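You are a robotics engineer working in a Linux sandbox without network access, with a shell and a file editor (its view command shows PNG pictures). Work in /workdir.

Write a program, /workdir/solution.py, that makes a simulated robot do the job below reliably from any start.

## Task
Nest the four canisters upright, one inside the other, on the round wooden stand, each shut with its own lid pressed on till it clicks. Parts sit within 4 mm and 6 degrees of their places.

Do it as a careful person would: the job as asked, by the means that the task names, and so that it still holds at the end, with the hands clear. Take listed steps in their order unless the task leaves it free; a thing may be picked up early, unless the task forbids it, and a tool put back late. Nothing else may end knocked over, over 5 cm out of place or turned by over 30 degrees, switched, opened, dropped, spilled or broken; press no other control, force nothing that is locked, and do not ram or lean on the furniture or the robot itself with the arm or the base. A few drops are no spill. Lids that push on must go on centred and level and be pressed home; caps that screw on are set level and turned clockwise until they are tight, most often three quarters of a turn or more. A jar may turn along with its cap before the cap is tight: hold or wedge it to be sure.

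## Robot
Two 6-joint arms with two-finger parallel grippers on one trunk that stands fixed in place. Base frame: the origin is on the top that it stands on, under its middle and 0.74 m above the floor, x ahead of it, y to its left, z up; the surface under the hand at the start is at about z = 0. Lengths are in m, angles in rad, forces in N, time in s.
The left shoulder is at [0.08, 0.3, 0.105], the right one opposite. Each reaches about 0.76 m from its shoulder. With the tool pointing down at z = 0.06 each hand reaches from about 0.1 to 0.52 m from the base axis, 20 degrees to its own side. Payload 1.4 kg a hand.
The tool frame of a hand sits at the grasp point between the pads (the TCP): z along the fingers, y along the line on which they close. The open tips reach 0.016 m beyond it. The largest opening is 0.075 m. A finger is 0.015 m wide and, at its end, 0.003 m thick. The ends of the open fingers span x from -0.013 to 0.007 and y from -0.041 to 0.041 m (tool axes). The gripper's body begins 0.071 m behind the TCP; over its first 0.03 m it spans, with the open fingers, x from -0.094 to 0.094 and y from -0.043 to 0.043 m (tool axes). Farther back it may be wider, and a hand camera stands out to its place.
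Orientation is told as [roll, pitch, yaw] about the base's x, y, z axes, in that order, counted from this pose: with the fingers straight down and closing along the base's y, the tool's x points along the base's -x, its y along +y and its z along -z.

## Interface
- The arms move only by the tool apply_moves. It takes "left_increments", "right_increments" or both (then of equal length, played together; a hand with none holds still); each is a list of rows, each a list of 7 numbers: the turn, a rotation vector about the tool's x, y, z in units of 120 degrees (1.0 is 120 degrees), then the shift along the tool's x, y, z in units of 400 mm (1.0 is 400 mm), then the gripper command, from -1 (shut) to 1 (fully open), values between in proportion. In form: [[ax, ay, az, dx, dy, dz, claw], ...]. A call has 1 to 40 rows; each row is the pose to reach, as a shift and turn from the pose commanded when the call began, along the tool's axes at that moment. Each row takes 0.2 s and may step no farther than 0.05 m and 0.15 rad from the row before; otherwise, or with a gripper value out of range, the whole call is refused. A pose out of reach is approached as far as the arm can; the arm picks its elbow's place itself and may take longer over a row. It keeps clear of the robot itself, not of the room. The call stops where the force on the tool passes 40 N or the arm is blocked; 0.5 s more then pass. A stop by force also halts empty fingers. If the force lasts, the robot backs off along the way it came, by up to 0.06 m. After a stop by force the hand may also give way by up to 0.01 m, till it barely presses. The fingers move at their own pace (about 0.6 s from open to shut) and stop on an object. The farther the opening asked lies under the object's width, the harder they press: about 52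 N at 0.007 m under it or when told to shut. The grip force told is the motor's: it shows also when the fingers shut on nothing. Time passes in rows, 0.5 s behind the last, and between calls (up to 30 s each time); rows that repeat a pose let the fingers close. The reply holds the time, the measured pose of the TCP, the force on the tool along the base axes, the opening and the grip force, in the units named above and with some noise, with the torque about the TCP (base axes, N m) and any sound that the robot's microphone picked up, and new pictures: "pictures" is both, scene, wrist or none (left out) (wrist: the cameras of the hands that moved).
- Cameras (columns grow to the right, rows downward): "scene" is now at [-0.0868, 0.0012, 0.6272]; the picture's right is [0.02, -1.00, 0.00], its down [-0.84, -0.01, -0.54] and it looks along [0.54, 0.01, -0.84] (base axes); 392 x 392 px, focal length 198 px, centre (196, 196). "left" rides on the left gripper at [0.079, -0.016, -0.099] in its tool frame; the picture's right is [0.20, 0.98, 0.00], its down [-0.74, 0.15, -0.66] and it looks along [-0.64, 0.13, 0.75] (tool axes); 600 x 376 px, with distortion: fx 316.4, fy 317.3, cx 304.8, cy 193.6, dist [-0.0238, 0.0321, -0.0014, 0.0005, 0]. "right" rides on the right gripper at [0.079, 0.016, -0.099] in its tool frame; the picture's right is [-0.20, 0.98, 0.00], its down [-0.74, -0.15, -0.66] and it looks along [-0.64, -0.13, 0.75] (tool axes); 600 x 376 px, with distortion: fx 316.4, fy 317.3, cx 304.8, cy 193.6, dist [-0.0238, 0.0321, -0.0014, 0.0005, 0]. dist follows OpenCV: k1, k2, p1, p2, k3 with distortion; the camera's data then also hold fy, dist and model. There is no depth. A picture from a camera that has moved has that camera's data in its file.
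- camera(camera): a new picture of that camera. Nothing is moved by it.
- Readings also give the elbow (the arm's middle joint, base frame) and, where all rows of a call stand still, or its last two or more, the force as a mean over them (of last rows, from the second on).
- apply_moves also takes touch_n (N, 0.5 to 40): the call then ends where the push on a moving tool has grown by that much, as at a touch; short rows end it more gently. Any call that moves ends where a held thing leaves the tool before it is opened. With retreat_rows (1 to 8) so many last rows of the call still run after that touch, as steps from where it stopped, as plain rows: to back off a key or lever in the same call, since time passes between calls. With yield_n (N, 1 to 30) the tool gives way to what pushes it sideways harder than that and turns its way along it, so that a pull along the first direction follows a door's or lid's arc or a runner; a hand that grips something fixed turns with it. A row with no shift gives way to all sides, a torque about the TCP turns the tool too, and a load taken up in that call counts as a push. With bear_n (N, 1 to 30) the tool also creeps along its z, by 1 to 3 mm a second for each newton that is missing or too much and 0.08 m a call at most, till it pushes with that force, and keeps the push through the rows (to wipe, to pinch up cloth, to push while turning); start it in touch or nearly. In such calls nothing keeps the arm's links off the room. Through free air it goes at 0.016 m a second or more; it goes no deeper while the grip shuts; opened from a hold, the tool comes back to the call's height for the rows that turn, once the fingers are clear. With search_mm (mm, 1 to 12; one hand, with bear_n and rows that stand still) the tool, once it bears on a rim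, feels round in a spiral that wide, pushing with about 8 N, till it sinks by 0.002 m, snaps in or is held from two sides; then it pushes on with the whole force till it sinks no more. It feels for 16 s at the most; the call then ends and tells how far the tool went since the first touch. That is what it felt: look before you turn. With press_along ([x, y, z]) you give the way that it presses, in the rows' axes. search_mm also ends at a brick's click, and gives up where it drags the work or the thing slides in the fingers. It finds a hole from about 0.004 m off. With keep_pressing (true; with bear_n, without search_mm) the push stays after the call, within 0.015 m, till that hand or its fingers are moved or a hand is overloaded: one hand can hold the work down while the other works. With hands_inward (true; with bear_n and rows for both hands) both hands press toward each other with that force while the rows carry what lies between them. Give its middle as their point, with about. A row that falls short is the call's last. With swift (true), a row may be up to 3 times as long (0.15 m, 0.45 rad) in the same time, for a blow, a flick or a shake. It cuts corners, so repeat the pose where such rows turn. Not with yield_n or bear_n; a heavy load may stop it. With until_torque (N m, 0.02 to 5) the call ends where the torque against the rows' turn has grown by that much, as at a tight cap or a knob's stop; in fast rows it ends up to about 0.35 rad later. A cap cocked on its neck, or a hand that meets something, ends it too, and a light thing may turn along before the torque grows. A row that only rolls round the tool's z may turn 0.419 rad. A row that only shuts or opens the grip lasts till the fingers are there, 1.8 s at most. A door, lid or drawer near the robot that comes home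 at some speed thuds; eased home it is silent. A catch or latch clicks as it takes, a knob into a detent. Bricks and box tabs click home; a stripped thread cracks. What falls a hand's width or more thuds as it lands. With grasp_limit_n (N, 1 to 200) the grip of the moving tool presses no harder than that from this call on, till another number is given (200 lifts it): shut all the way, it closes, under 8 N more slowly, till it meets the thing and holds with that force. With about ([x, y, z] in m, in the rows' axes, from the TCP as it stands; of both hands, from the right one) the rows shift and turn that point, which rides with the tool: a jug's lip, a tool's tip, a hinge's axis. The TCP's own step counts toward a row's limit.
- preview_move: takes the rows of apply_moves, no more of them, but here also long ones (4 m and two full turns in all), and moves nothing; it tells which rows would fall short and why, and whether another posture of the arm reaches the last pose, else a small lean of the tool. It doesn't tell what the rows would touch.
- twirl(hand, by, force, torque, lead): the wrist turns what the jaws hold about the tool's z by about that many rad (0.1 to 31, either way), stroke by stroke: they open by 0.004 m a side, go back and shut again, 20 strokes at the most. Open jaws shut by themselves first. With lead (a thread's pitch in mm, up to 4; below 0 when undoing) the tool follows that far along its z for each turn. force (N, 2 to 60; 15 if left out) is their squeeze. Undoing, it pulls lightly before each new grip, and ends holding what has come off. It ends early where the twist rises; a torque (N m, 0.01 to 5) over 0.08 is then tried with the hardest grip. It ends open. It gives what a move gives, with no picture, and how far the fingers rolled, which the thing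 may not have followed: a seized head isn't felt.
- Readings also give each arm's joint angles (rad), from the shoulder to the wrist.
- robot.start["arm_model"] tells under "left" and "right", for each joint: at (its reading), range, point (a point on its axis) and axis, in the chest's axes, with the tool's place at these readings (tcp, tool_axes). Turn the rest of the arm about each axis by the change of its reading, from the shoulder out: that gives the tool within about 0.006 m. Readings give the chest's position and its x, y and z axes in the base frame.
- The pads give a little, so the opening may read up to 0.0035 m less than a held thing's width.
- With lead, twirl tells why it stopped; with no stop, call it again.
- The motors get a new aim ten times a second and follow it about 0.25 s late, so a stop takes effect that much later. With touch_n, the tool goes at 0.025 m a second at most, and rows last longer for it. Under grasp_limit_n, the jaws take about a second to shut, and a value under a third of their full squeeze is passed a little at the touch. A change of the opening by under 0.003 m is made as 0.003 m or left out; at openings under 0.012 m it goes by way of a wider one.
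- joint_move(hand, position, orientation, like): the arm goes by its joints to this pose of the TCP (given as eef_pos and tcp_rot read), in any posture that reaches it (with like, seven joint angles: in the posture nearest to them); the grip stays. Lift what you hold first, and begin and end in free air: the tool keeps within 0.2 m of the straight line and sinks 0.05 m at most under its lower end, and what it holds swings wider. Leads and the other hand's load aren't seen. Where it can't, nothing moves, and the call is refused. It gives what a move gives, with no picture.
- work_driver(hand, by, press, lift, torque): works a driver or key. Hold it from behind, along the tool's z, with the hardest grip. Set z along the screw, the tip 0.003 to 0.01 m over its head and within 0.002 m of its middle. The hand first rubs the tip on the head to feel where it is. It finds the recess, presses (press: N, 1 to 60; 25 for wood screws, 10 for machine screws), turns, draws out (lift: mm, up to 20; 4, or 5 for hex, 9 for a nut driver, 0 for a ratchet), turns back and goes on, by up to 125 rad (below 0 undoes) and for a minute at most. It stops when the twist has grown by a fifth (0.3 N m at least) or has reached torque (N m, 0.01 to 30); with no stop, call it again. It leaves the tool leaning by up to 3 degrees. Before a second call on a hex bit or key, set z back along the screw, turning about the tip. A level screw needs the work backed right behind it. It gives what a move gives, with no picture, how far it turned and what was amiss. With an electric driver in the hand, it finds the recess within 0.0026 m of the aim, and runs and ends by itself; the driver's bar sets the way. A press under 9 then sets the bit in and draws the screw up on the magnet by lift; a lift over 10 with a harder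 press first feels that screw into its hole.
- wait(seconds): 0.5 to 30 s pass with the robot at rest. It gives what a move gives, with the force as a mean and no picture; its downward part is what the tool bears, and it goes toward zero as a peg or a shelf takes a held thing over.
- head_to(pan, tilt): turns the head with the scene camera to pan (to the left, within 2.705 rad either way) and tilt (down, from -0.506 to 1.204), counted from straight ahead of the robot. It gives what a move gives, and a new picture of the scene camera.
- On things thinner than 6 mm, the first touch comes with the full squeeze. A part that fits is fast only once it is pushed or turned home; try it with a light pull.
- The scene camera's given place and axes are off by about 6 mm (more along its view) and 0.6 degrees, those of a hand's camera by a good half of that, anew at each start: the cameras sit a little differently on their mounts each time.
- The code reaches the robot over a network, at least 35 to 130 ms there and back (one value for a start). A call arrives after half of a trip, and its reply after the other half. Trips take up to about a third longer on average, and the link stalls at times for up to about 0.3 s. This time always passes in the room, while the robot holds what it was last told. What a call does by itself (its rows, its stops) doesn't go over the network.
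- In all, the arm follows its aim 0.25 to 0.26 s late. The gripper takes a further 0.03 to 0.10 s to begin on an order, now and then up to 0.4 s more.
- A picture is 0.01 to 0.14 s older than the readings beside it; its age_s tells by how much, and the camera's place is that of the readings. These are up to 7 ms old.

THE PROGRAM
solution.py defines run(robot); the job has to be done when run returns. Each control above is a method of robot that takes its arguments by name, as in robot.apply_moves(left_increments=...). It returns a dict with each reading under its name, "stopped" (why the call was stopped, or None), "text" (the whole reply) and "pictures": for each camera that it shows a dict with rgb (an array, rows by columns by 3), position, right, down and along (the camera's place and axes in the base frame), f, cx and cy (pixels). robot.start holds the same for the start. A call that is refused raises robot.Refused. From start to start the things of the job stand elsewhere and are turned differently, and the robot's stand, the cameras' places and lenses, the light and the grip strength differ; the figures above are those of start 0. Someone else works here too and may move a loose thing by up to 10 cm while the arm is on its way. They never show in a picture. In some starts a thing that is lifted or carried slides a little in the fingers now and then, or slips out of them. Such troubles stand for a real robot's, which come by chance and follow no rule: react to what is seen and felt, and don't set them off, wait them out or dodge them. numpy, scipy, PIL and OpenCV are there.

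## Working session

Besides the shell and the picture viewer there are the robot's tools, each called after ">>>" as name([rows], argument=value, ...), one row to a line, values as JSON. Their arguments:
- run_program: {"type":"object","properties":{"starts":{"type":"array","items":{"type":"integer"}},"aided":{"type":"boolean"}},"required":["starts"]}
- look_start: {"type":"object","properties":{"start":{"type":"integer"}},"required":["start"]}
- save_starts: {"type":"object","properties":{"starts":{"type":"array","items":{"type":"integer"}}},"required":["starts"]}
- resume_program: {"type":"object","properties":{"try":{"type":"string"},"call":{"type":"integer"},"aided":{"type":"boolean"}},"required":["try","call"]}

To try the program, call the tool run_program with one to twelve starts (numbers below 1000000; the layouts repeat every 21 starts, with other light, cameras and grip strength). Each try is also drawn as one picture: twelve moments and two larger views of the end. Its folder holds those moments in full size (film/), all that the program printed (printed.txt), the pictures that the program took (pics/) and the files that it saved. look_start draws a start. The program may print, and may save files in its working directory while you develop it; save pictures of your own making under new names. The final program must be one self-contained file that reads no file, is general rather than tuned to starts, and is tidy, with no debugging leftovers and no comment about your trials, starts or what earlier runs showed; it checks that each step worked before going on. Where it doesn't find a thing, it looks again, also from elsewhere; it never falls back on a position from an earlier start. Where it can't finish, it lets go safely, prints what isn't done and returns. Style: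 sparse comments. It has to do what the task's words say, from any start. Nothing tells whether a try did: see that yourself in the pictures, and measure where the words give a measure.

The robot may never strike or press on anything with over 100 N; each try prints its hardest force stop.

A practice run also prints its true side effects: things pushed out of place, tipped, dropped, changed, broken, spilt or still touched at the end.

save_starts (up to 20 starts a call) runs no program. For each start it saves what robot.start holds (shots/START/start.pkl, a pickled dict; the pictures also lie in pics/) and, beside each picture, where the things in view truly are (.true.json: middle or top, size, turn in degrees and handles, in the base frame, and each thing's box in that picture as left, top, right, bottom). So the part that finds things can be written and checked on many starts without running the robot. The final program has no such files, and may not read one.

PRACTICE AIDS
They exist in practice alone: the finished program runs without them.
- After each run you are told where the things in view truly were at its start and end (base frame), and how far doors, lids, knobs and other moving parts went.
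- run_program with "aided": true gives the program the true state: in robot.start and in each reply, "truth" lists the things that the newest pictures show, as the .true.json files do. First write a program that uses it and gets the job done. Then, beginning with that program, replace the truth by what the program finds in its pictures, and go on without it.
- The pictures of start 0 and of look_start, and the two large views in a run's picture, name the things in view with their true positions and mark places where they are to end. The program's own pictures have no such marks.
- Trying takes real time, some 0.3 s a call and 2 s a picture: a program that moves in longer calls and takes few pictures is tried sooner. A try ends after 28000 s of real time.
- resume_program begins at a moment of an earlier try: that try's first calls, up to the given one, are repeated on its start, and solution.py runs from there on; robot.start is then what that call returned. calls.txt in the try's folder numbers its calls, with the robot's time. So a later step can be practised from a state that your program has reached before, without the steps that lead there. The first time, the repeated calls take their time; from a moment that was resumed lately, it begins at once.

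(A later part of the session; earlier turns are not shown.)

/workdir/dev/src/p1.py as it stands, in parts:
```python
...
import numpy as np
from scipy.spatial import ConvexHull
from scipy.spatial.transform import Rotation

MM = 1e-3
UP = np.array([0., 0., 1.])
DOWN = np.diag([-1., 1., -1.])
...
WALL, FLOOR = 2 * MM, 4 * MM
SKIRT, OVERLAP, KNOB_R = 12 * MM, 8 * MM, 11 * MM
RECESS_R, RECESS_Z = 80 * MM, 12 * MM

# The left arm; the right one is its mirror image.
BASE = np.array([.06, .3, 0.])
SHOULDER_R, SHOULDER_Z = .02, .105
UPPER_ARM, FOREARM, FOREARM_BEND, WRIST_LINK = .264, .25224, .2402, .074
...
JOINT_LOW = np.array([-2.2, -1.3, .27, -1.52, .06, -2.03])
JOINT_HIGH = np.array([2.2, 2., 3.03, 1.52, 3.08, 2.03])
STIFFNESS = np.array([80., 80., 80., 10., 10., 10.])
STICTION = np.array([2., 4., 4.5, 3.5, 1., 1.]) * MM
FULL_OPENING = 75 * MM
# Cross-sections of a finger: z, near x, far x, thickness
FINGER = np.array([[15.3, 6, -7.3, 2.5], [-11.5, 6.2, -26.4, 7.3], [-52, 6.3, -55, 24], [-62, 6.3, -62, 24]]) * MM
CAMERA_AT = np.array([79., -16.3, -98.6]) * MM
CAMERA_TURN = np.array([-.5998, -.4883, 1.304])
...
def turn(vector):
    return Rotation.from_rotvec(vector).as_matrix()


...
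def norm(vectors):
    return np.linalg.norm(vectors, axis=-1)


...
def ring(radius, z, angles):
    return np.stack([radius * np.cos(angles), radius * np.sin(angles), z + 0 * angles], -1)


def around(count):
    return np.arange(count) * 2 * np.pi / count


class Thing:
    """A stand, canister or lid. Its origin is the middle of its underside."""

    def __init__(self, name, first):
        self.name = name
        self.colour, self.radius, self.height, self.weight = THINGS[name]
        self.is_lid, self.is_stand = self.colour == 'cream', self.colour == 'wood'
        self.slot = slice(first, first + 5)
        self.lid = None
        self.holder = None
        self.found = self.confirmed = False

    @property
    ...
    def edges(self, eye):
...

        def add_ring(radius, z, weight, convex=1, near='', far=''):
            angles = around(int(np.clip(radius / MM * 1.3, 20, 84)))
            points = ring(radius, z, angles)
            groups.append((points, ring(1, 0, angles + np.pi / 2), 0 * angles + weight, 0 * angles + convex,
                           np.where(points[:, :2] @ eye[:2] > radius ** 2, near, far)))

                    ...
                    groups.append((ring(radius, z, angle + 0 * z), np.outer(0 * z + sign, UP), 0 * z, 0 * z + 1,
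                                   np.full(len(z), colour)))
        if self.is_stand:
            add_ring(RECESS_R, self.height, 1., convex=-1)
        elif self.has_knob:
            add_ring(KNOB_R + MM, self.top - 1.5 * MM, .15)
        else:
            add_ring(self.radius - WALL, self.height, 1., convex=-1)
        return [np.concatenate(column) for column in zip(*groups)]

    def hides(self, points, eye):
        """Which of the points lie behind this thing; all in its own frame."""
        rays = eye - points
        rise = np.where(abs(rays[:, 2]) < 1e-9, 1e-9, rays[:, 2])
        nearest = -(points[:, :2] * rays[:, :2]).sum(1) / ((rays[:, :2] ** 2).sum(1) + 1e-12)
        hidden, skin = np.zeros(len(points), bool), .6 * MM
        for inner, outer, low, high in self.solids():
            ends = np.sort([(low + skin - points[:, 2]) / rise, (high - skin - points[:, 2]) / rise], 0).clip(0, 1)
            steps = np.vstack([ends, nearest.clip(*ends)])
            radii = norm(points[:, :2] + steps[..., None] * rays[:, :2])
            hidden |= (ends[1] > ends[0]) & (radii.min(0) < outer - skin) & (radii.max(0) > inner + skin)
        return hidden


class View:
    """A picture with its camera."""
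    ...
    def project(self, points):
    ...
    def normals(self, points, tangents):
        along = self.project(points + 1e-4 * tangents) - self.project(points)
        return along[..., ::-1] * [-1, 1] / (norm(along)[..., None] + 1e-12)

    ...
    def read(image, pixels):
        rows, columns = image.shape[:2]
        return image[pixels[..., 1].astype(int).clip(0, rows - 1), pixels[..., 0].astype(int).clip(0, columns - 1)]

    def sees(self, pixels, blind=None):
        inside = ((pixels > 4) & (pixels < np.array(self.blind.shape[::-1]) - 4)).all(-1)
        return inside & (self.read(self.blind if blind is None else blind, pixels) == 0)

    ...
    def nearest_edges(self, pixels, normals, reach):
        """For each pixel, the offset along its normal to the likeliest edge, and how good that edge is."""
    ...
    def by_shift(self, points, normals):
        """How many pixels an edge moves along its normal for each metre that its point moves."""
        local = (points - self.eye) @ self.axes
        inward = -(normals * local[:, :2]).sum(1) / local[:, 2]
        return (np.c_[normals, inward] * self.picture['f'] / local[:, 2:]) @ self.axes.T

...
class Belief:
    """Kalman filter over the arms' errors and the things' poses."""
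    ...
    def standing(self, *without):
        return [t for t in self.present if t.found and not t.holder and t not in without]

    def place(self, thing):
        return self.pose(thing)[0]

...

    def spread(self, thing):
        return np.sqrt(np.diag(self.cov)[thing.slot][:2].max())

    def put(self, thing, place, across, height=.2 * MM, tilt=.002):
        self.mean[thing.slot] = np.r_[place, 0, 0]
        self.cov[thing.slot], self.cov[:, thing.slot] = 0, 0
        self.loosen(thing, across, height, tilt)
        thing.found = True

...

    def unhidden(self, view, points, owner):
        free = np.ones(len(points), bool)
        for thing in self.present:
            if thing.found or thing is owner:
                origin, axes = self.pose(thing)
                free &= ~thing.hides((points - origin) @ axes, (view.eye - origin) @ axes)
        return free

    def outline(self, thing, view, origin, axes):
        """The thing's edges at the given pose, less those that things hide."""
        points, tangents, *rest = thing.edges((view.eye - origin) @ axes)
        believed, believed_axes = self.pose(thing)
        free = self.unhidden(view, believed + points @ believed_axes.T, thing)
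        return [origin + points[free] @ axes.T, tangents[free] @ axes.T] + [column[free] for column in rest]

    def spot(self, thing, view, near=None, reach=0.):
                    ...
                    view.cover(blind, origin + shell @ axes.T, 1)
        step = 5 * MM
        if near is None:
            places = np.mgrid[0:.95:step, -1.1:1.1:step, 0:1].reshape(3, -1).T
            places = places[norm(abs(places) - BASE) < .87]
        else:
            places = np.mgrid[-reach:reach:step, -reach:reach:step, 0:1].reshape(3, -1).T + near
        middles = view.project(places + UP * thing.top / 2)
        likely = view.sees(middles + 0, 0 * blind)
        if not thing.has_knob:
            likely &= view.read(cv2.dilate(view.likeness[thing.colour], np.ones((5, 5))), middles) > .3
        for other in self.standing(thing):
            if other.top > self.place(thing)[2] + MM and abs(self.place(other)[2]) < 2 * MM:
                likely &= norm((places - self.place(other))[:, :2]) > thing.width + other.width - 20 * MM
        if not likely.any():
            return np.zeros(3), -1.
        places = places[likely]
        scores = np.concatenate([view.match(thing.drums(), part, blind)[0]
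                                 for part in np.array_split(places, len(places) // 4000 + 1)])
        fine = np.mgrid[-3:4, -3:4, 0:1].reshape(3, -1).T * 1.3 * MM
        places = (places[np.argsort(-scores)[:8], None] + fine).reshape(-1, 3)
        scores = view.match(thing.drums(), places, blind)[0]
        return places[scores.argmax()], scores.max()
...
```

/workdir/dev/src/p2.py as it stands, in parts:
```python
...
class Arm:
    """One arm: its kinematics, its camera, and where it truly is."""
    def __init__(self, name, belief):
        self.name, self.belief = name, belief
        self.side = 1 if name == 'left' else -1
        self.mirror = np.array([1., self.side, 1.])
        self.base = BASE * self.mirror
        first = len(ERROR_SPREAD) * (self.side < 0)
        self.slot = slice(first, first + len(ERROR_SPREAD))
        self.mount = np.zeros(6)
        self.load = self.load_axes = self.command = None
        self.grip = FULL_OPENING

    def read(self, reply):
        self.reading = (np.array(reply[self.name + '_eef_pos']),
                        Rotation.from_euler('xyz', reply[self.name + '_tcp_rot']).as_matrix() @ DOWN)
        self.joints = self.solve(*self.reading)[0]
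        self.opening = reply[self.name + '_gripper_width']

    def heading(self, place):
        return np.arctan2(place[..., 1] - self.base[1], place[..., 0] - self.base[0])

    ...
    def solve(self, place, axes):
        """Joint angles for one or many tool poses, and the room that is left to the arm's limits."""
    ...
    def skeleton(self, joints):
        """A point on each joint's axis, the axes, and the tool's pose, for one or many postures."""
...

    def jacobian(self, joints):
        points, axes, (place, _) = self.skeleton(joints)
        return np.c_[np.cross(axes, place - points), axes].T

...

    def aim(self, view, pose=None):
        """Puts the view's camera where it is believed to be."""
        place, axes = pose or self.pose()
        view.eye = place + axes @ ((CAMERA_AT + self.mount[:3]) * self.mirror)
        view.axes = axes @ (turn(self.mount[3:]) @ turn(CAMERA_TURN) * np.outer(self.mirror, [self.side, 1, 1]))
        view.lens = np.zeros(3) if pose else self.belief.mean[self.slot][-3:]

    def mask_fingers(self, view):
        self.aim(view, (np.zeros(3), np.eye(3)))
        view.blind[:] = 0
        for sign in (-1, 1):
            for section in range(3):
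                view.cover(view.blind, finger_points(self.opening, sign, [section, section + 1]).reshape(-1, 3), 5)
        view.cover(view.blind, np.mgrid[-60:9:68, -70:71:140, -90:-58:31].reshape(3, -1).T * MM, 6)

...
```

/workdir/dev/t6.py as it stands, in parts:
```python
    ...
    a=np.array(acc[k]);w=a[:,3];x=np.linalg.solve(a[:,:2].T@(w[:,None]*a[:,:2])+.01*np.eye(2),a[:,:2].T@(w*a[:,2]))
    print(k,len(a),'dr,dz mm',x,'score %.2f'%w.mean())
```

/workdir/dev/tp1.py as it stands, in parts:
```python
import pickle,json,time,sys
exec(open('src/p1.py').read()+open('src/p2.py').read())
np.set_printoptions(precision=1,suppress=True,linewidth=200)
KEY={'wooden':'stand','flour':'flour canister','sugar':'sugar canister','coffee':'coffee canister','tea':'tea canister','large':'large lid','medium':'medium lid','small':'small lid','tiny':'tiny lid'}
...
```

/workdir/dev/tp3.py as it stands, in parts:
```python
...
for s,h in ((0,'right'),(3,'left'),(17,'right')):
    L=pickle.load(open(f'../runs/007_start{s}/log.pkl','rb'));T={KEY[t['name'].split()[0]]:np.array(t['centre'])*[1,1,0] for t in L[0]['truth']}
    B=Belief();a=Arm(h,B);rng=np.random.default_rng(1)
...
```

```bash
cd /workdir/dev && cat > tp7.py <<'EOF'
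from tp1 import *
np.set_printoptions(precision=2)
C=pickle.load(open('cal.pkl','rb'))
kinds=['lidtop','lidfoot','knob','rimout','rimin','standtop','standfoot','recess']
def kind(t,p,cv):
    r=norm(p[:,:2]);z=p[:,2]
    if t.is_lid: return np.where(r<.02,2,np.where(z<.001,1,0))
    if t.is_stand: return np.where(cv<0,7,np.where(z<.001,6,5))
    return np.where(cv<0,4,3)
views=[];Bs={}
for si,s in enumerate(C):
    h,truth,vs=C[s];B=Belief();a=Arm(h,B);Bs[s]=B
    T=pickle.load(open(f'../runs/007_start{s}/log.pkl','rb'))[0]['truth']
    for t in T: B.put(B.things[KEY[t['name'].split()[0]]],np.array([*t['centre'][:2],0]),.001)
    for v in vs:
        V=View(v['c']);a.read(v['r']);a.mask_fingers(V);V.eye=v['p'].copy();V.axes=v['R'].copy();views.append((si,B,V))
n=len(views);o_l=6*n;o_t=o_l+9;o_s=o_t+54;N=o_s+16
x=np.zeros(N);sd=np.r_[np.tile([.003]*3+[.01]*3,n),np.tile([.01,3,3],3),[.0003]*54,np.tile([.001,float(sys.argv[1])],8)]
for reach in (1.5,1,1,.7,.7,.7):
    H=np.diag(sd**-2.);b=-x/sd**2;st=[]
    for k,(si,B,V) in enumerate(views):
        V.lens=x[o_l+3*si:o_l+3*si+3]
        for ti,t in enumerate(B.present):
            if not t.found: continue
            o=B.place(t);P,Tn,w,cv,_=B.outline(t,V,o,np.eye(3))
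            ok=V.sees(V.project(P))&(w>0);P,Tn,w,cv=P[ok],Tn[ok],w[ok],cv[ok]
            if len(P)<10: continue
            K=kind(t,P-o,cv);rad=(P-o)*[1,1,0];rad/=norm(rad)[:,None];it=o_t+18*si+2*ti
            P=P+np.r_[x[it:it+2],0]+rad*x[o_s+2*K,None]+UP*x[o_s+2*K+1,None]
            u=V.project(P);nn=V.normals(P,Tn);d,sc=V.nearest_edges(u,nn,reach);A=V.by_shift(P,nn)
            J=np.zeros((len(d),N));J[:,6*k:6*k+6]=np.c_[-A,np.cross(A,P-V.eye)];J[:,it:it+2]=A[:,:2]
            J[:,o_l+3*si]=(nn*(u-[V.picture['cx'],V.picture['cy']])).sum(1);J[:,o_l+3*si+1:o_l+3*si+3]=nn
            ar=np.arange(len(d));J[ar,o_s+2*K]=(A*rad).sum(1);J[ar,o_s+2*K+1]=A[:,2]
            nz=np.nonzero(abs(J).sum(0))[0];Jn=J[:,nz];W=w*sc
            H[np.ix_(nz,nz)]+=Jn.T*W@Jn;b[nz]+=Jn.T@(W*d);st.append(np.c_[K,d,sc,norm(P-V.eye),np.full(len(d),si),np.full(len(d),ti)])
    dx=np.linalg.solve(H,b);x+=dx
    for k,(si,B,V) in enumerate(views): V.eye+=dx[6*k:6*k+3];V.axes=turn(dx[6*k+3:6*k+6])@V.axes
    st=np.vstack(st);print(reach,st[:,2].mean(),x[o_l:o_t]*np.tile([100,1,1],3))
for i,k in enumerate(kinds):
    m=st[:,0]==i;print(k,x[o_s+2*i:o_s+2*i+2]*1e3,'score %.2f'%st[m,2].mean(),'rms %.2f'%np.sqrt(np.average(st[m,1]**2,weights=st[m,2])),[round(np.average(st[m&(st[:,4]==j),1],weights=st[m&(st[:,4]==j),2]),2).item() for j in range(3)])
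k=0
for s in C:
    for v in C[s][2]: v['p'],v['R'],v['lens']=views[k][2].eye,views[k][2].axes,views[k][2].lens;k+=1
pickle.dump(C,open('cal2.pkl','wb'))
EOF
timeout 500 python3 tp7.py .001;timeout 500 python3 tp7.py .00001
```

```text
1.5 0.6338173799370647 [0.   0.3  0.12 0.23 0.01 0.2  0.21 0.88 0.93]
1 0.658245915443096 [-0.01  0.18  0.19  0.14  0.04  0.94  0.08  1.04  1.7 ]
1 0.6768670645121446 [-0.03  0.12  0.18  0.09  0.11  1.17 -0.01  1.03  2.01]
0.7 0.6427760501942791 [-0.02  0.16  0.23  0.07  0.25  1.26 -0.08  1.2   2.05]
0.7 0.6509572707273359 [-0.03  0.18  0.24  0.06  0.35  1.34 -0.14  1.31  2.03]
0.7 0.6580000143380549 [-0.04  0.22  0.22  0.01  0.38  1.33 -0.19  1.34  2.09]
lidtop [-0.41 -0.27] score 0.74 rms 0.16 [0.01, -0.02, 0.01]
lidfoot [0.41 0.79] score 0.58 rms 0.26 [-0.0, -0.01, 0.01]
knob [0.48 1.21] score 0.53 rms 0.25 [-0.04, 0.01, 0.03]
rimout [-0.68  0.25] score 0.66 rms 0.37 [0.03, -0.01, -0.01]
rimin [0.11 1.11] score 0.71 rms 0.36 [0.02, -0.09, -0.13]
standtop [-0.39 -1.37] score 0.73 rms 0.14 [0.0, -0.01, 0.02]
standfoot [-1.01 -0.17] score 0.23 rms 0.61 [-0.12, -0.08, -0.12]
recess [0.43 0.56] score 0.60 rms 0.26 [-0.06, 0.05, 0.03]
1.5 0.6338173799370647 [-0.08  0.47  0.06  0.24  0.03 -0.33  0.2   0.71  0.24]
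1 0.6365415606079294 [-0.1   0.51  0.28  0.2  -0.2   0.12  0.1   0.73  0.74]
1 0.6523400578716537 [-0.09  0.49  0.34  0.19 -0.25  0.23  0.07  0.72  1.07]
0.7 0.5981648752454639 [-0.03  0.4   0.43  0.23 -0.26  0.3   0.07  0.72  1.06]
0.7 0.599563719811879 [ 0.01  0.37  0.49  0.25 -0.28  0.38  0.06  0.74  1.08]
0.7 0.6015217751216911 [ 0.05  0.37  0.57  0.26 -0.29  0.43  0.06  0.77  1.06]
lidtop [-0.43 -0.01] score 0.74 rms 0.18 [0.01, -0.01, 0.0]
lidfoot [-0.06  0.  ] score 0.53 rms 0.40 [-0.1, -0.03, 0.04]
knob [-0.23  0.  ] score 0.34 rms 0.63 [-0.22, -0.09, -0.08]
rimout [-0.61 -0.01] score 0.65 rms 0.39 [0.07, -0.07, -0.11]
rimin [0.65 0.01] score 0.63 rms 0.45 [0.04, 0.12, 0.12]
standtop [-0.87 -0.04] score 0.64 rms 0.34 [0.02, -0.11, -0.06]
standfoot [-1.48  0.  ] score 0.22 rms 0.62 [-0.11, -0.05, -0.05]
recess [0.35 0.04] score 0.48 rms 0.50 [0.09, 0.07, 0.04]
```

```bash
cd /workdir/dev && python3 - <<'EOF'
s=open('src/p1.py').read()
old=s[s.index("        def add_ring(radius, z, weight, convex=1"):s.index("        return [np.concatenate(column) for column in zip(*groups)]")]
new='''        def add_ring(radius, z, edge, near='', far=''):
            wider, higher, weight, convex = EDGES[edge]
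            angles = around(int(np.clip(radius / MM * 1.3, 20, 84)))
            points = ring(radius + wider * MM, z + higher * MM, angles)
            groups.append((points, ring(1, 0, angles + np.pi / 2), 0 * angles + weight, 0 * angles + convex,
                           np.where(points[:, :2] @ eye[:2] > radius ** 2, near, far)))

        if self.has_knob:
            add_ring(self.width, self.lid_z + SKIRT, 'lid', 'cream', 'cream')
            add_ring(self.width, self.lid_z, 'skirt')
            add_ring(KNOB_R, self.top, 'knob')
        elif self.is_stand:
            add_ring(self.radius, self.height, 'stand', far=self.colour)
            add_ring(RECESS_R, self.height, 'recess')
        else:
            add_ring(self.radius, self.height, 'rim', far=self.colour)
            add_ring(self.radius - WALL, self.height, 'mouth')
        if not self.is_lid:
            add_ring(self.radius, 0, 'foot', near=self.colour)
            z = np.arange(6 * MM, self.height - OVERLAP, 6 * MM)
            for sign in (-1, 1):
                angle = np.arctan2(eye[1], eye[0]) + sign * np.arccos(min(self.radius / norm(eye[:2]), 1))
                groups.append((ring(self.radius - MM, z, angle + 0 * z), np.outer(0 * z + sign, UP), 0 * z, 0 * z + 1,
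                               np.full(len(z), self.colour)))
'''
s=s.replace(old,new)
s=s.replace("""RECESS_R, RECESS_Z = 80 * MM, 12 * MM
""","""RECESS_R, RECESS_Z = 80 * MM, 12 * MM
# Where rounded edges show in pictures (mm wider, mm higher), their weight, and whether they are convex
EDGES = {'lid': (-.4, -.55, 1, 1), 'skirt': (.4, .5, .2, 1), 'knob': (1.5, -.55, .2, 1), 'rim': (-.55, -.1, .6, 1),
         'mouth': (.15, .4, .6, -1), 'stand': (-.9, -1.65, 1, 1), 'recess': (.45, .3, .6, -1), 'foot': (-1, 1, 0, 1)}
""")
s=s.replace("np.ones(len(points), bool), .6 * MM","np.zeros(len(points), bool), .6 * MM")
s=s.replace("hidden, skin = np.zeros(len(points), bool), .6 * MM","hidden, skin = np.zeros(len(points), bool), (1.8 if self.is_stand else .8) * MM")
open('src/p1.py','w').write(s)
EOF
sed -i 's/cal.pkl/cal2.pkl/' tp3.py; timeout 500 python3 tp7.py .001;  timeout 500 python3 tp3.py 50 2>&1 | cut -c1-260 | awk '/resid|mount|^\[/'
```

```text
1.5 0.6684971018333771 [0.04 0.29 0.17 0.11 0.09 0.75 0.08 0.98 1.5 ]
1 0.6905567318662098 [ 0.04  0.35  0.3   0.09  0.15  1.14 -0.02  1.13  1.9 ]
1 0.7019307250429948 [ 0.04  0.39  0.32  0.08  0.22  1.25 -0.07  1.21  1.95]
0.7 0.671484329684682 [ 0.06  0.38  0.35  0.07  0.29  1.26 -0.12  1.29  2.04]
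0.7 0.6762743730127637 [ 0.06  0.4   0.38  0.03  0.33  1.33 -0.15  1.35  2.14]
0.7 0.6792601609005197 [ 0.06  0.42  0.4  -0.02  0.36  1.4  -0.17  1.41  2.21]
lidtop [-0.22  0.17] score 0.75 rms 0.16 [0.01, -0.02, 0.0]
lidfoot [-0.15  0.28] score 0.58 rms 0.28 [0.01, -0.01, 0.0]
knob [-0.   0.2] score 0.52 rms 0.25 [-0.02, 0.02, 0.01]
rimout [-0.24  0.21] score 0.67 rms 0.36 [0.04, 0.05, 0.02]
rimin [-0.14  0.71] score 0.73 rms 0.33 [0.07, -0.12, -0.12]
standtop [0.03 0.14] score 0.73 rms 0.13 [-0.0, -0.0, 0.02]
mount [ 3.6 -3.1 -1.7 -4.9  0.3 -1.8]
resid mm [0.5 1.  1.1 2.4 1.7 0.5 0.9 0.5 2.2] shift [-2.8  1.8]
[  8.    0.   -3.7  -2.6 -21.1   4.3   0.1  16.3  32.6  -9.5   8.1   2.2   2.1  -3.2  -9.1   0.6  -2.7   0.4  -0.4   2.4  -0.5   1.3  -1.1  -6.1  -5.4  -0.7   0.2  -0.1   2.1   2.7  -0.1] [-0.4  0.6 -0.7]
resid scale 0.9966 [0.3 0.3 1.7 1.4 0.5 0.3 0.5 1.  1.1] ['sta', 'flo', 'sug', 'cof', 'tea', 'lar', 'med', 'sma', 'tin']
resid sd [ 4.6  3.4  1.8  0.8  1.2  9.6  7.3 11.9  8.6  2.7  7.4  1.4  6.9  3.   4.4  8.   1.6  1.1  1.8  2.2  3.   3.1  1.3  2.6  2.1  0.5  0.5  0.9  1.3  2.3  7.4]
resid cam [ 0.82 -0.55 -1.84  0.23  3.89  0.64] [0.65 0.94 0.65 2.28 1.71 2.78]
mount [ 2.56 -1.61  0.65 -5.73 -1.27 -3.54]
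resid mm [0.71 0.61 2.24 0.51 3.01 0.79 0.67 1.81 1.97] shift [2.56 3.07]
[ -5.68  -0.66  -1.51   1.11  -8.96   4.28  -2.93 -17.93 -21.43   7.05  38.81   2.77  -2.57  -0.08  -4.4   -0.85  -2.7    1.47   1.81   0.69   2.61  -0.89   3.86   6.79   0.58   0.24   0.12   0.27   2.12   1.31  -3.1 ] [-0.15  0.22 -0.03]
resid scale 0.9957 [0.71 0.61 1.16 0.6  1.9  0.47 0.77 1.3  0.13] ['sta', 'flo', 'sug', 'cof', 'tea', 'lar', 'med', 'sma', 'tin']
resid sd [ 4.28  3.37  1.77  0.65  1.2   9.79  7.31 11.94  8.91  2.83  7.4   1.54  6.86  3.09  4.41  7.91  1.41  1.06  1.79  2.19  3.01  3.03  1.45  2.77  1.99  0.42  0.47  0.88  1.38  2.18  7.38]
resid cam [-0.35  0.23  0.34  0.17 -4.24  1.02] [0.73 1.1  0.68 5.55 2.36 2.15]
mount [ 0.13  3.93  1.51 -1.5   1.42 -2.86]
resid mm [1.3  3.92 2.79 1.85 4.6  1.97 1.65 1.7  2.98] shift [-3.44  1.35]
[  8.71   0.41  -3.75  -2.95 -24.64  -1.57   5.37 -13.43  54.97  -9.38  21.9    4.25  -4.59   3.46   1.02   0.69  -2.16   1.99   1.26   4.26   0.83  -0.79  -0.9   -8.25  -0.04   0.49  -0.07   0.88  -1.2    2.4    1.75] [-0.09 -0.22 -0.62]
resid scale 0.9916 [1.15 1.53 0.89 0.52 1.29 1.04 1.03 1.97 0.75] ['sta', 'flo', 'sug', 'cof', 'tea', 'lar', 'med', 'sma', 'tin']
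resid sd [ 4.31  3.37  1.78  0.69  1.25 10.49  7.42 11.95  8.91  3.08  7.4   1.62  6.91  3.14  4.5   7.95  1.74  1.06  1.82  2.23  3.05  3.08  1.5   2.83  2.16  0.43  0.47  0.89  1.81  2.38  7.38]
resid cam [-0.96 -0.5   1.04  1.55 -4.72  1.05] [0.68 1.16 0.81 6.27 2.66 3.48]/workdir/dev/tp7.py:40: RuntimeWarning: Mean of empty slice.
  m=st[:,0]==i;print(k,x[o_s+2*i:o_s+2*i+2]*1e3,'score %.2f'%st[m,2].mean(),'rms %.2f'%np.sqrt(np.average(st[m,1]**2,weights=st[m,2])),[round(np.average(st[m&(st[:,4]==j),1],weights=st[m&(st[:,4]==j),2]),2).item() for j in range(3)])
numpy/_core/_methods.py:144: RuntimeWarning: invalid value encountered in scalar divide
  ret = ret.dtype.type(ret / rcount)
Traceback (most recent call last):
  File "/workdir/dev/tp7.py", line 40, in <module>
    m=st[:,0]==i;print(k,x[o_s+2*i:o_s+2*i+2]*1e3,'score %.2f'%st[m,2].mean(),'rms %.2f'%np.sqrt(np.average(st[m,1]**2,weights=st[m,2])),[round(np.average(st[m&(st[:,4]==j),1],weights=st[m&(st[:,4]==j),2]),2).item() for j in range(3)])
                                                                                                 ~~~~~~~~~~^^^^^^^^^^^^^^^^^^^^^^^^^^^^
ZeroDivisionError: Weights sum to zero, can't be normalized
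```

```bash
cd /workdir && python3 -c "
import scipy,pickle;print(scipy.__version__)
for n in ('005','006'):
  L=pickle.load(open(f'runs/{n}_start0/log.pkl','rb'))
  for i,r in enumerate(L):
    if r.get('heard') or r.get('stopped'): print(n,i,r.get('heard'),r.get('stopped'),list(r.keys()));print(r['text'][:900])
"; cut -c1-230 runs/006_start0/printed.txt | tail -42
```

```text
1.16.1
005 34 snap None ['stopped', 'text', 'time_s', 'left_eef_pos', 'left_tcp_rot', 'left_contact_force', 'left_mean force', 'left_torque', 'left_gripper_width', 'left_grip_force', 'left_joint angles', 'left_elbow', 'right_eef_pos', 'right_tcp_rot', 'right_contact_force', 'right_mean force', 'right_torque', 'right_gripper_width', 'right_grip_force', 'right_joint angles', 'right_elbow', "right joints allow a turn about the tool's z of", 'chest position', 'chest axes', 'head pan, tilt', 'heard', 'truth', 'pictures']
time_s: 41.8
left_eef_pos: [0.2589, 0.2207, 0.1192]
left_tcp_rot: [-0.002, -0.494, -1.993]
left_contact_force: [0.7, -0.9, -0.4]
left_mean force: [-0.51, -0.46, -0.48]
left_torque: [0.01, 0.01, 0.02]
left_gripper_width: 0.0749
left_grip_force: 0.0
left_joint angles: [0.195, -0.164, 0.0, 1.997, 1.433, 1.091, -1.829]
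left_elbow: [0.0379, 0.3038, 0.366]
right_eef_pos: [0.1915, 0.1053, 0.1238]
right_tcp_rot: [0.009, -0.31, 1.237]
right_contact_force: [-0.2, 0.5, 15.6]
right_mean force: [1.28, 1.47, 15.3]
right_torque: [-0.27, 0.39, 0.02]
right_gripper_width: 0.022
right_grip_force: 52.4
right_joint angles: [1.255, 0.489, 0.0, 1.213, 1.131, 1.567, 0.016]
right_elbow: [0.1049, -0.1629, 0.3383]
right joints allow a turn about the tool's z of: [0.0, -2.094]
chest position: [-0.0001, 0.0001, 0.1048]
chest axes: [[1.0, 0.0, 0.0001], [0.0, 1.0, 0.0], [-0.0001, 0.0, 1.0]]
head pan, tilt: [0.016, 0.9
005 35 snap None ['stopped', 'text', 'taken', 'truth', 'pictures', 'time_s', 'left_eef_pos', 'left_tcp_rot', 'left_contact_force', 'left_mean force', 'left_torque', 'left_gripper_width', 'left_grip_force', 'left_joint angles', 'left_elbow', 'right_eef_pos', 'right_tcp_rot', 'right_contact_force', 'right_mean force', 'right_torque', 'right_gripper_width', 'right_grip_force', 'right_joint angles', 'right_elbow', "right joints allow a turn about the tool's z of", 'chest position', 'chest axes', 'head pan, tilt', 'heard']
taken
 [-0.1    -3.6    -4.4     0.05    0.02    0.03   -0.0007]] [ 0.4    -0.1    -1.45    0.0175  0.03    0.0225 -0.0042]
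GO 9 right [0.27 0.   0.2 ] err [-0.1  0.3 -6.4] [-0.9  0.5 -0.3] None F [2.0, 2.1, 1.2] [0.0, -0.01, 0.03] w 0.022 52.0 t 55.4 {}
     ('medium', [0.268, -0.009, 0.174], 1, [0.157, 0.19]) ('sugar', [0.268, -0.011, 0.12], 1, [0.07, 0.169])
GO 10 right [ 0.27  -0.03   0.265] err [  0.4   6.3 -17.7] [-1.4  0.9  0.4] None F [-0.4, -0.9, -3.6] [0.05, -0.02, 0.0] w 0.022 51.8 t 56.6 {}
     ('medium', [0.268, -0.031, 0.227], 2, [0.21, 0.245]) ('sugar', [0.27, -0.03, 0.173], 2, [0.122, 0.225])
GO 11 right [ 0.174 -0.15   0.265] err [  6.2  10.2 -13.4] [-0.7  0.4  0.2] None F [2.0, 1.5, 1.6] [0.0, 0.05, -0.01] w 0.022 52.1 t 58.6 {}
     ('medium', [0.179, -0.148, 0.232], 3, [0.213, 0.251]) ('sugar', [0.181, -0.146, 0.178], 3, [0.125, 0.231]) ('flour', [0.174, -0.15, 0.062], 0, [0.0, 0.123])
GO 12 right [ 0.167 -0.154  0.265] err [ 12.2  13.1 -13.9] [ 0.3 -0.4  0.3] None F [1.6, 1.5, 1.7] [0.04, -0.04, 0.0] w 0.022 52.0 t 59.4 {}
     ('medium', [0.178, -0.149, 0.232], 3, [0.213, 0.251]) ('sugar', [0.18, -0.147, 0.178], 3, [0.125, 0.231]) ('flour', [0.174, -0.15, 0.062], 0, [0.0, 0.123])
GO 13 right [ 0.161 -0.157  0.235] err [ 10.5  13.1 -14.6] [0.1 0.1 0.4] None F [1.3, -0.4, -0.4] [-0.02, 0.05, 0.03] w 0.022 52.2 t 61.0 {}
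     ('medium', [0.17, -0.153, 0.201], 3, [0.183, 0.219]) ('sugar', [0.172, -0.151, 0.147], 3, [0.095, 0.199]) ('flour', [0.174, -0.15, 0.062], 0, [0.0, 0.123])
GO 14 right [ 0.163 -0.156  0.196] err [ 12.5  13.  -11.7] [ 0.9 -0.7  0. ] None F [0.2, 0.3, 0.4] [0.01, 0.02, -0.01] w 0.022 52.3 t 62.6 {}
     ('medium', [0.173, -0.153, 0.166], 2, [0.149, 0.182]) ('sugar', [0.173, -0.155, 0.112], 2, [0.061, 0.162]) ('flour', [0.174, -0.15, 0.062], 0, [0.0, 0.123])
GO 15 right [ 0.164 -0.151  0.162] err [ 11.5  14.3 -12.4] [ 0.5 -0.3  0.3] None F [1.9, 0.2, 0.5] [-0.03, 0.05, 0.02] w 0.022 51.4 t 64.2 {}
     ('medium', [0.174, -0.148, 0.131], 2, [0.114, 0.148]) ('sugar', [0.173, -0.15, 0.077], 2, [0.025, 0.128]) ('flour', [0.174, -0.15, 0.062], 0, [0.0, 0.123])
GO 16 right [ 0.165 -0.151  0.143] err [ 11.4  14.2 -12.8] [ 0.4 -0.2  0.1] None F [0.5, 0.8, 0.2] [-0.01, 0.0, -0.02] w 0.022 52.1 t 65.4 {}
     ('medium', [0.175, -0.148, 0.111], 3, [0.094, 0.129]) ('sugar', [0.174, -0.15, 0.057], 3, [0.006, 0.109]) ('flour', [0.174, -0.15, 0.062], 0, [0.0, 0.123])
GO 17 right [ 0.165 -0.151  0.142] err [ 11.1  13.6 -12.9] [ 0.4 -0.2  0.1] None F [1.4, 0.7, 0.5] [-0.01, 0.01, 0.01] w 0.022 52.3 t 66.4 {}
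     ('medium', [0.174, -0.148, 0.11], 3, [0.093, 0.128]) ('sugar', [0.173, -0.151, 0.056], 3, [0.005, 0.108]) ('flour', [0.174, -0.15, 0.062], 0, [0.0, 0.123])
GO 18 right [ 0.166 -0.15   0.14 ] err [ 11.1  14.2 -11.9] [ 0.6 -0.3  0.1] None F [0.4, 0.6, -0.2] [-0.01, 0.04, 0.01] w 0.022 52.2 t 67.4 {}
     ('medium', [0.176, -0.147, 0.109], 2, [0.093, 0.126]) ('sugar', [0.175, -0.149, 0.055], 2, [0.004, 0.106]) ('flour', [0.174, -0.15, 0.062], 0, [0.0, 0.123])
GO 19 right [ 0.165 -0.151  0.135] err [11.3 14.6 -8.6] [ 0.9 -0.6  0.1] None F [0.1, 0.2, 4.9] [0.05, -0.02, 0.0] w 0.0224 52.6 t 68.4 {}
     ('medium', [0.175, -0.148, 0.108], 2, [0.092, 0.124]) ('sugar', [0.174, -0.149, 0.054], 2, [0.003, 0.104]) ('flour', [0.174, -0.15, 0.062], 0, [0.0, 0.123])
GO 20 right [ 0.165 -0.152  0.129] err [10.7 14.1 -3.3] [ 1.5 -0.9  0.2] None F [-0.7, -0.3, 8.2] [0.13, 0.05, 0.0] w 0.0224 52.2 t 69.4 {}
     ('medium', [0.174, -0.149, 0.107], 1, [0.092, 0.123]) ('sugar', [0.174, -0.15, 0.053], 1, [0.004, 0.102]) ('flour', [0.174, -0.15, 0.062], 0, [0.0, 0.123])
GO 21 right [ 0.165 -0.152  0.122] err [ 9.9 13.4  2.8] [ 1.8 -1.2  0.2] None F [-0.8, -2.8, 12.8] [0.17, 0.06, 0.02] w 0.0224 52.0 t 70.4 {}
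     ('medium', [0.174, -0.15, 0.107], 0, [0.092, 0.121]) ('sugar', [0.174, -0.15, 0.052], 0, [0.004, 0.101]) ('flour', [0.174, -0.15, 0.062], 0, [0.0, 0.123])
GO 22 right [ 0.165 -0.152  0.122] err [ 9.3 12.5  3.5] [ 1.7 -1.1  0.2] None F [-0.2, -0.6, 1.0] [-0.02, 0.0, 0.01] w 0.0374 0.0 t 72.4 {}
     ('medium', [0.172, -0.151, 0.106], 0, [0.092, 0.12]) ('sugar', [0.172, -0.151, 0.052], 0, [0.004, 0.1]) ('flour', [0.174, -0.15, 0.062], 0, [0.0, 0.123])
GO 23 right [ 0.165 -0.152  0.192] err [ 12.   14.7 -13.5] [ 0.8 -0.3  0.3] None F [-1.7, -2.2, -3.6] [0.06, -0.04, 0.0] w 0.0374 0.1 t 73.6 {}
     ('medium', [0.172, -0.151, 0.106], 0, [0.092, 0.12]) ('sugar', [0.172, -0.151, 0.052], 0, [0.004, 0.1]) ('flour', [0.174, -0.15, 0.062], 0, [0.0, 0.123])
GO 24 right [ 0.165 -0.152  0.192] err [ 12.2  14.9 -13.4] [ 0.8 -0.3  0.3] None F [-0.6, -0.5, -0.7] [0.05, -0.02, 0.02] w 0.0749 0.1 t 75.2 {}
weigh [[ 0.4     1.3     0.7    -0.05    0.04   -0.02   -0.0115]
 [-2.1    -0.7    -2.8     0.01   -0.02    0.01   -0.014 ]
 [ 1.1     1.6     1.1    -0.01    0.03    0.01   -0.0122]
 [-0.8    -1.     -1.9     0.05   -0.03    0.04   -0.0137]] [-0.35    0.3    -0.725   0.      0.005   0.01   -0.0129]
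GO 29 left [0.36 0.15 0.2 ] err [ 0.  -0.6  0.2] [-0.1  0.3 -0.3] None F [1.7, 0.2, 2.4] [0.03, 0.05, -0.02] w 0.0749 0.2 t 84.7 {}
GO 30 right [ 0.33 -0.08  0.22] err [ 8.3 13.7 -8.2] [ 0.4 -0.4  0.7] None F [-3.9, -1.8, -4.3] [0.01, 0.03, 0.0] w 0.0749 0.1 t 86.9 {}
GO 31 right [ 0.4  -0.06  0.15] err [ 8.  13.7 -8.7] [ 0.2 -0.1  0.1] None F [-4.3, -2.2, -2.2] [-0.04, 0.02, -0.03] w 0.0749 0.0 t 88.5 {}
GO 33 right [ 0.4  -0.06  0.15] err [10.9 15.5 -5.4] [ 1.3 -1.   0.5] None F [-3.7, -3.1, -2.6] [0.03, -0.03, 0.07] w 0.0749 0.2 t 90.6 {}
GO 35 right [ 0.4  -0.06  0.15] err [10.9 15.6 -7.6] [-0.3 -4.4 11.8] None F [-3.7, -2.4, -1.9] [0.02, -0.02, 0.02] w 0.0749 0.1 t 92.5 {}
GO 37 right [ 0.4  -0.06  0.15] err [ 15.1  15.6 -14.2] [-0.6 -3.8 11.1] None F [4.5, 3.2, 1.5] [0.0, -0.05, -0.04] w 0.0749 0.0 t 97.5 {}
```

```bash
cd /workdir/dev && python3 - <<'EOF'
s=open('src/p1.py').read()
s=s.replace("from scipy.spatial import ConvexHull\n","from scipy.sparse.csgraph import dijkstra\nfrom scipy.spatial import ConvexHull\n")
s=s.replace("""'lid': (-.4, -.55, 1, 1), 'skirt': (.4, .5, .2, 1), 'knob': (1.5, -.55, .2, 1), 'rim': (-.55, -.1, .6, 1),
         'mouth': (.15, .4, .6, -1), 'stand': (-.9, -1.65, 1, 1),""","""'lid': (-.6, -.55, 1, 1), 'skirt': (.25, .6, .2, 1), 'knob': (1.5, -.5, .2, 1), 'rim': (-.75, -.1, .6, 1),
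         'mouth': (.05, .5, .6, -1), 'stand': (-.9, -1.65, 1, 1),""")
s=s.replace("""        self.lid = None
        self.holder = None
        self.found = self.confirmed = False
""","""        self.lid = self.holder = self.seat = None
        self.found = self.confirmed = False
        self.not_at = []
""")
s=s.replace("""        if not likely.any():""","""        for place in thing.not_at:
            likely &= norm(places - place) > 30 * MM
        if not likely.any():""")
s=s.replace("view.sees(middles + 0, 0 * blind)","view.sees(middles, 0 * blind)")
s=s.replace('''def around(count):
    return np.arange(count) * 2 * np.pi / count
''','''def around(count):
    return np.arange(count) * 2 * np.pi / count


def eased(steps):
    """Fractions of a way that starts and ends gently, and is about that many steps long."""
    count = int(1.5 * steps) + 1
    return (1 - np.cos(np.pi * np.arange(1, count + 1) / count)) / 2
''')
s=s.replace('''    def spread(self, thing):
        return np.sqrt(np.diag(self.cov)[thing.slot][:2].max())

''','')
s=s.replace('''    def unhidden(self''','''    def drift(self, arm):
        """Allows for the errors that the arm's model does not follow from one posture to another."""
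        index = arm.slot.start + np.r_[0:3, 28:31]
        self.cov[index, index] += np.repeat([.25 * MM, .0007], 3) ** 2

    def unhidden(self''')
s=s.replace("FULL_OPENING = 75 * MM\n","FULL_OPENING = 75 * MM\nROOMY, TIGHT = 28 * MM, 8 * MM\nHOVER = 40 * MM\n")
open('src/p1.py','w').write(s)

s=open('src/p2.py').read()
old=s[s.index("    def read(self, reply):"):s.index("    def heading(")]
s=s.replace(old,'''    def read(self, reply):
        axes = Rotation.from_euler('xyz', reply[self.name + '_tcp_rot']).as_matrix() @ DOWN
        self.joints = self.solve(np.array(reply[self.name + '_eef_pos']), axes)[0]
        self.opening = reply[self.name + '_gripper_width']

''')
old=s[s.index("    def jacobian("):s.index("    def aim(")]
s=s.replace(old,'''    def give(self, joints, force, at=np.zeros(3)):
        """How far the command must lead the joints for a force at a point of the tool frame."""
        points, axes, (place, tool) = self.skeleton(joints)
        return np.moveaxis(np.cross(axes, place + tool @ at - points) @ force, 0, -1) / STIFFNESS

    def sag(self, joints):
        if not self.load:
            return 0 * joints
        return self.give(joints, self.load.weight * UP, self.load_axes @ self.belief.mean[self.load.slot][:3])

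    def error_basis(self, joints):
        """How each of the errors shifts and turns the tool."""
        points, axes, (place, tool) = self.skeleton(joints)

        def shift(direction):
            return np.concatenate([direction + 0 * place, 0 * place], -1)

        def twist(direction, about):
            return np.concatenate([np.cross(direction, place - about), direction + 0 * place], -1)

        by_joint = np.concatenate([np.cross(axes, place - points), axes], -1)
        upper, fore = np.diff(points[1:4], axis=0)
        masses = [(points[1] + upper / 2, 12), (points[2] + fore / 2, 10), ((points[4] + place) / 2, 11),
                  (place, self.load.weight if self.load else 0)]
        flexes = [by_joint[i] * sum(weight * np.cross(axes[i], points[i] - at)[..., 2:] for at, weight in masses[i - 1:])
                  for i in (1, 2, 3)]
        gains = by_joint * np.moveaxis(joints - [0, .3, 1.5, 1.2, 1.57, 0], -1, 0)[..., None]
        tool_axes = np.moveaxis(tool, -1, 0)
        return np.stack([*map(shift, np.eye(3)), *(twist(axis, self.base) for axis in np.eye(3)), *by_joint[1:],
                         *gains, *flexes, shift(upper), shift(fore), twist(upper / UPPER_ARM, points[1]),
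                         twist(fore / FOREARM, points[2]), twist(np.cross(axes[0], axes[1]), points[1]),
                         *map(shift, tool_axes), *(twist(axis, place) for axis in tool_axes),
                         *[shift(0 * UP)] * 3], -1)

    def error(self, joints):
        return np.split(self.error_basis(joints) @ self.belief.mean[self.slot], 2, -1)

    def pose(self):
        (place, axes), (shift, twist) = self.skeleton(self.joints)[2], self.error(self.joints)
        return place + shift, turn(twist) @ axes

    def posture(self, places, axes, rounds=3):
        """What the joints read when the tool truly is at these poses, and the room left to their limits."""
        joints, room = self.solve(places, axes)
        for _ in range(rounds):
            shift, twist = self.error(joints)
            joints, room = self.solve(places - shift, turn(-twist) @ axes)
        return joints, room

    def state(self, place, axes):
        """A pose as heading, reach, height, yaw against the heading, outward pitch and sideways tilt."""
        heading = self.heading(place)
        tilt, pitch, yaw = Rotation.from_matrix(turn(-heading * UP) @ axes @ DOWN).as_euler('xyz')
        return np.array([heading, self.reach(place), place[2], yaw, -pitch, tilt])

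    def poses(self, states):
        heading, reach, z, yaw, pitch, tilt = states.T
        axes = Rotation.from_euler('xyz', np.stack([tilt, -pitch, heading + yaw], -1)).as_matrix() @ DOWN
        return self.base + ring(reach, z, heading), axes

    def load_frame(self):
        place, axes = self.pose()
        return place, axes @ self.load_axes

    def hold(self):
        """How the hand holds its load."""
        state = self.belief.mean[self.load.slot]
        level = turn(-np.r_[state[3:], 0])
        return Hold(self.load, -level @ state[:3], level @ self.load_axes.T, self.opening)

''')
s=s.replace("        self.grip = FULL_OPENING\n","        self.grip = FULL_OPENING\n        self.calibrated = False\n")
open('src/p2.py','w').write(s)
EOF
cat > src/p3.py <<'EOF'
class Hold:
    """A way to hold a thing: the tool's pose from the thing's origin, for a hand that comes along x."""

    def __init__(self, thing, offset, axes, opening):
        self.thing, self.offset, self.axes, self.opening = thing, offset, axes, opening
        self.pitch = np.arccos(-axes[2, 2].clip(-1, 1))

    @classmethod
    def choices(cls, thing):
        """Lids and shut canisters are held by the knob, narrow canisters across, wide ones by the rim."""
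        for pitch in (.05, .2, .33, .46, .6, .74, .86):
            axes = turn([0, -pitch, 0]) @ DOWN
            tip = axes @ [(-.5 + 5 * pitch) * MM, 0, FINGER[0, 0]]
            lowest = (axes @ [FINGER[0, 1], 0, FINGER[0, 0]])[2]
            if thing.has_knob:
                yield cls(thing, np.r_[-tip[:2], thing.lid_z + SKIRT + 2.5 * MM - lowest], axes, 45 * MM)
            elif 2 * thing.radius < FULL_OPENING - 10 * MM:
                yield cls(thing, np.r_[-tip[:2], thing.height - 24 * MM - lowest], axes, FULL_OPENING)
            else:
                for side in (-1, 1):
                    wall = np.array([0, side * (thing.radius - WALL / 2), thing.height - 11 * MM])
                    yield cls(thing, wall - axes @ [-3 * MM, 0, 5 * MM], axes, 30 * MM)

    def tool(self, places, yaws):
        frames = turn(np.asarray(yaws)[..., None] * UP)
        return places + frames @ self.offset, frames @ self.axes

    def origins(self, places, axes):
        return places - axes @ (self.axes.T @ self.offset)


class Planner:
    """Finds holds, stances, ways and free spots that keep clear of everything."""

    def __init__(self, belief):
        self.belief = belief
        self.ignored = None

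    def obstacles(self, arm):
        """Upright cylinders: the thing, its place, radius and top, and the margin for doubt."""
        yield None, np.zeros(3), 50 * MM, 1., 0.
        yield None, arm.base * [1, -1, 1], 120 * MM, 1., 0.
        for thing in self.belief.standing(self.ignored):
            place, doubt = self.belief.place(thing), 0. if thing.confirmed else 20 * MM
            if thing.has_knob:
                yield thing, place, KNOB_R + doubt, place[2] + thing.top, doubt / 4
            yield thing, place, thing.width + doubt, place[2] + thing.top - 16 * MM * thing.has_knob, doubt / 4

    def clearance(self, arm, places, axes, opening, hold=None, touching=()):
        """How far the arm, the hand and its load stay from everything, at each of the poses."""
        def gaps(points, place, radius, top):
            aside, above = norm((points - place)[..., :2]) - radius, points[..., 2] - top
            return np.where((aside > 0) & (above > 0), np.hypot(aside, above), np.maximum(aside, above))

        middles, radii = arm.hand(opening)
        hand = places[:, None] + middles @ axes.swapaxes(1, 2)
        links, link_radii = arm.links(arm.solve(places, axes)[0])
        points, radii = np.hstack([hand, links]), np.r_[radii, link_radii]
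        nearest = [np.where(arm.posture(places, axes, 1)[1] > 0, 1., -1.),
                   (hand[..., 2] - radii[:len(middles)]).min(1) + 10 * MM,
                   (gaps(hand, arm.base, 55 * MM, .16) - radii[:len(middles)]).min(1)]
        origins = hold and hold.origins(places, axes)
        if hold:
            nearest.append(gaps(origins, arm.base, 55 * MM + hold.thing.width, 1.))
        for thing, place, radius, top, doubt in self.obstacles(arm):
            if hold and thing is hold.thing and thing not in touching:
                continue
            counted = radii > 0 if thing in touching else radii >= 0
            nearest.append((gaps(points[:, counted], place, radius, top) - radii[counted]).min(1) - doubt)
            if hold and thing not in touching:
                nearest.append(gaps(origins, place, radius + hold.thing.width, top) - doubt)
        return np.min(nearest, 0)

    def stance(self, arm, hold, place, rise, touching, force=0.):
        """The best yaw for going straight up or down at the place, and its merit; None if there is none."""
        turns = np.array([0, -.35, .35, -.7, .7, -1.05, 1.05, -1.4, 1.4])
        heights = np.linspace(0, rise, 4)
        places, axes = hold.tool(place + np.tile(heights, len(turns))[:, None] * UP,
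                                 arm.heading(place) + turns.repeat(len(heights)))
        joints, room = arm.posture(places, axes, 1)
        pressed = joints + arm.give(joints, -force * UP)
        pressed_room = np.minimum(pressed - JOINT_LOW, JOINT_HIGH - pressed).min(1)
        room = np.minimum(room.reshape(len(turns), -1).min(1), pressed_room[::len(heights)])
        if room.max() < .03:
            return None
        gaps = self.clearance(arm, places, axes, hold.opening, hold, touching).reshape(len(turns), -1).min(1)
        merit = np.minimum(gaps, ROOMY) / ROOMY - .25 * abs(turns) + 2 * np.minimum(room, .12)
        merit[(gaps < TIGHT) | (room < .03)] = -np.inf
        return (arm.heading(place) + turns[merit.argmax()], merit.max()) if merit.max() > -np.inf else None

    def route(self, arm, start, goal, opening, hold=None):
        """A way between two states, as a list of legs (state, length, clearance); None if there is none."""
        def clearance(states):
            places, axes = arm.poses(states)
            gaps = self.clearance(arm, places, axes, opening, hold)
            return np.minimum(gaps, hold.origins(places, axes)[:, 2] + 5 * MM) if hold else gaps

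        random = self.belief.random
        parts = np.r_[np.zeros(40), np.ones(40), random.uniform(-.15, 1.15, 100)]
        vias = start + parts[:, None] * (goal - start)
        vias[1:80:2, 1] += random.uniform(-.12, .06, 40)
        vias[80:, 1] = random.uniform(.18, .52, 100)
        vias[:, 0] += random.normal(size=180) * .15 * (np.arange(180) >= 80)
        vias[:, 2] = random.uniform(min(start[2], goal[2]), .33, 180)
        if not hold:
            vias[:, 4] = np.maximum(vias[:, 4], random.uniform(0, .8, 180))
        states = np.vstack([start, goal, vias])
        gaps = clearance(states)
        least = np.minimum(gaps, TIGHT) - MM
        keep = (gaps > 2 * TIGHT) | (np.arange(len(states)) < 2)
        states, least = states[keep], least[keep]
        scale = [(start[1] + goal[1]) / 2, 1, 1, .15, .2, .2]
        lengths = norm((states[:, None] - states) * scale)
        costs, checked = lengths + .03, {}
        for _ in range(150):
            totals, following = dijkstra(costs, indices=1, return_predecessors=True)
            if totals[0] > 50:
                break
            nodes = [0]
            while nodes[-1] != 1:
                nodes.append(following[nodes[-1]])
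            legs = list(zip(nodes, nodes[1:]))
            if all(leg in checked for leg in legs):
                return [(states[b], lengths[a, b], checked[a, b]) for a, b in legs]
            for a, b in set(legs) - set(checked):
                gaps = clearance(np.linspace(states[a], states[b], int(lengths[a, b] / (12 * MM)) + 3))
                checked[a, b] = checked[b, a] = gaps.min()
                cramped = lengths[a, b] * 6 * np.maximum(1 - gaps / ROOMY, 0).mean()
                costs[a, b] = costs[b, a] = costs[a, b] + (cramped if gaps.min() > min(least[[a, b]]) else 100)
        return None

    def goal(self, thing, seat):
        """Where the thing belongs on its seat, how high it has to hover over that, and what it may touch."""
        place = self.belief.place(seat) if isinstance(seat, Thing) else seat
        if not isinstance(seat, Thing):
            return place, HOVER, (thing,)
        depth = OVERLAP if thing.is_lid else seat.height - (RECESS_Z if seat.is_stand else FLOOR)
        below = [other for other in self.belief.standing() if seat in (other.seat, other) or seat.seat is other]
        return place + (seat.height - depth) * UP, depth + 20 * MM, (thing, *below)

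    def delivery(self, arm, hold, seat):
        """The stance in which the held thing can be put on its seat, which may be a spot on the table."""
        place, rise, touching = self.goal(hold.thing, seat)
        if isinstance(seat, Thing) and hold.pitch > .68:
            return None
        return self.stance(arm, hold, place, rise, touching, 28. * (hold.thing.is_lid and isinstance(seat, Thing)))

    def lift(self, thing):
        """How high the thing is lifted, and what the fingers may come close to."""
        return (self.goal(thing, thing.seat)[1:] if thing.seat else (HOVER, (thing,)))

    def grasps(self, arm, thing):
        stances = [(hold, self.stance(arm, hold, self.belief.place(thing), *self.lift(thing)))
                   for hold in Hold.choices(thing)]
        return [(hold, *stance) for hold, stance in stances if stance]

    def transfer(self, arm, thing, seats):
        """A hold, a yaw to pick with, and the first of the seats that the thing can then be brought to."""
        grasps = self.grasps(arm, thing)
        lifted = self.belief.place(thing) + self.lift(thing)[0] * UP
        for seat in seats if grasps else ():
            place, rise, _ = self.goal(thing, seat)
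            options = [(hold, yaw, merit, self.delivery(arm, hold, seat)) for hold, yaw, merit in grasps]
            options = [(merit + end[1] - 1.2 * hold.pitch, hold, yaw, end[0]) for hold, yaw, merit, end in options if end]
            for _, hold, yaw, end_yaw in sorted(options, key=lambda option: -option[0]):
                ends = arm.state(*hold.tool(lifted, yaw)), arm.state(*hold.tool(place + rise * UP, end_yaw))
                if self.route(arm, *ends, hold.opening, hold):
                    return hold, yaw, seat
        return None

    def spots(self, thing, main, carrier, table, shunned=None):
        """Free spots on the table that suit the main arm and that the carrier reaches, best first."""
        places = np.mgrid[0:.7:.02, -.9:.9:.02, 0:1].reshape(3, -1).T
        inside = -(places[:, :2] @ table[:, :2].T + table[:, 2]).max(1) - .6 * thing.width
        gaps = np.min([norm((places - place)[:, :2]) - radius - thing.width - .25 * min(top, .14)
                       for other, place, radius, top, _ in self.obstacles(main) if other is not thing], 0)
        here = self.belief.place(thing)
        merit = (np.minimum(gaps, 50 * MM) - .5 * np.maximum(abs(main.reach(places) - .34) - .05, 0)
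                 - .3 * np.maximum(carrier.reach(places) - .45, 0) - .04 * norm(places - here))
        if shunned is not None:
            merit += .3 * np.minimum(norm(places - shunned), .35)
        usable = ((inside > 0) & (gaps > 0) & (carrier.reach(places) < .6) & (main.reach(places) < .56)
                  & (np.minimum(main.reach(places), carrier.reach(places)) > .2))
        if not thing.holder:
            usable &= norm(places - here) > 50 * MM
        chosen = []
        for place in places[usable][np.argsort(-merit[usable])]:
            if len(chosen) < 10 and all(norm(place - other) > 50 * MM for other in chosen):
                chosen.append(place)
        return chosen


EOF
```

```text
(no output)
```

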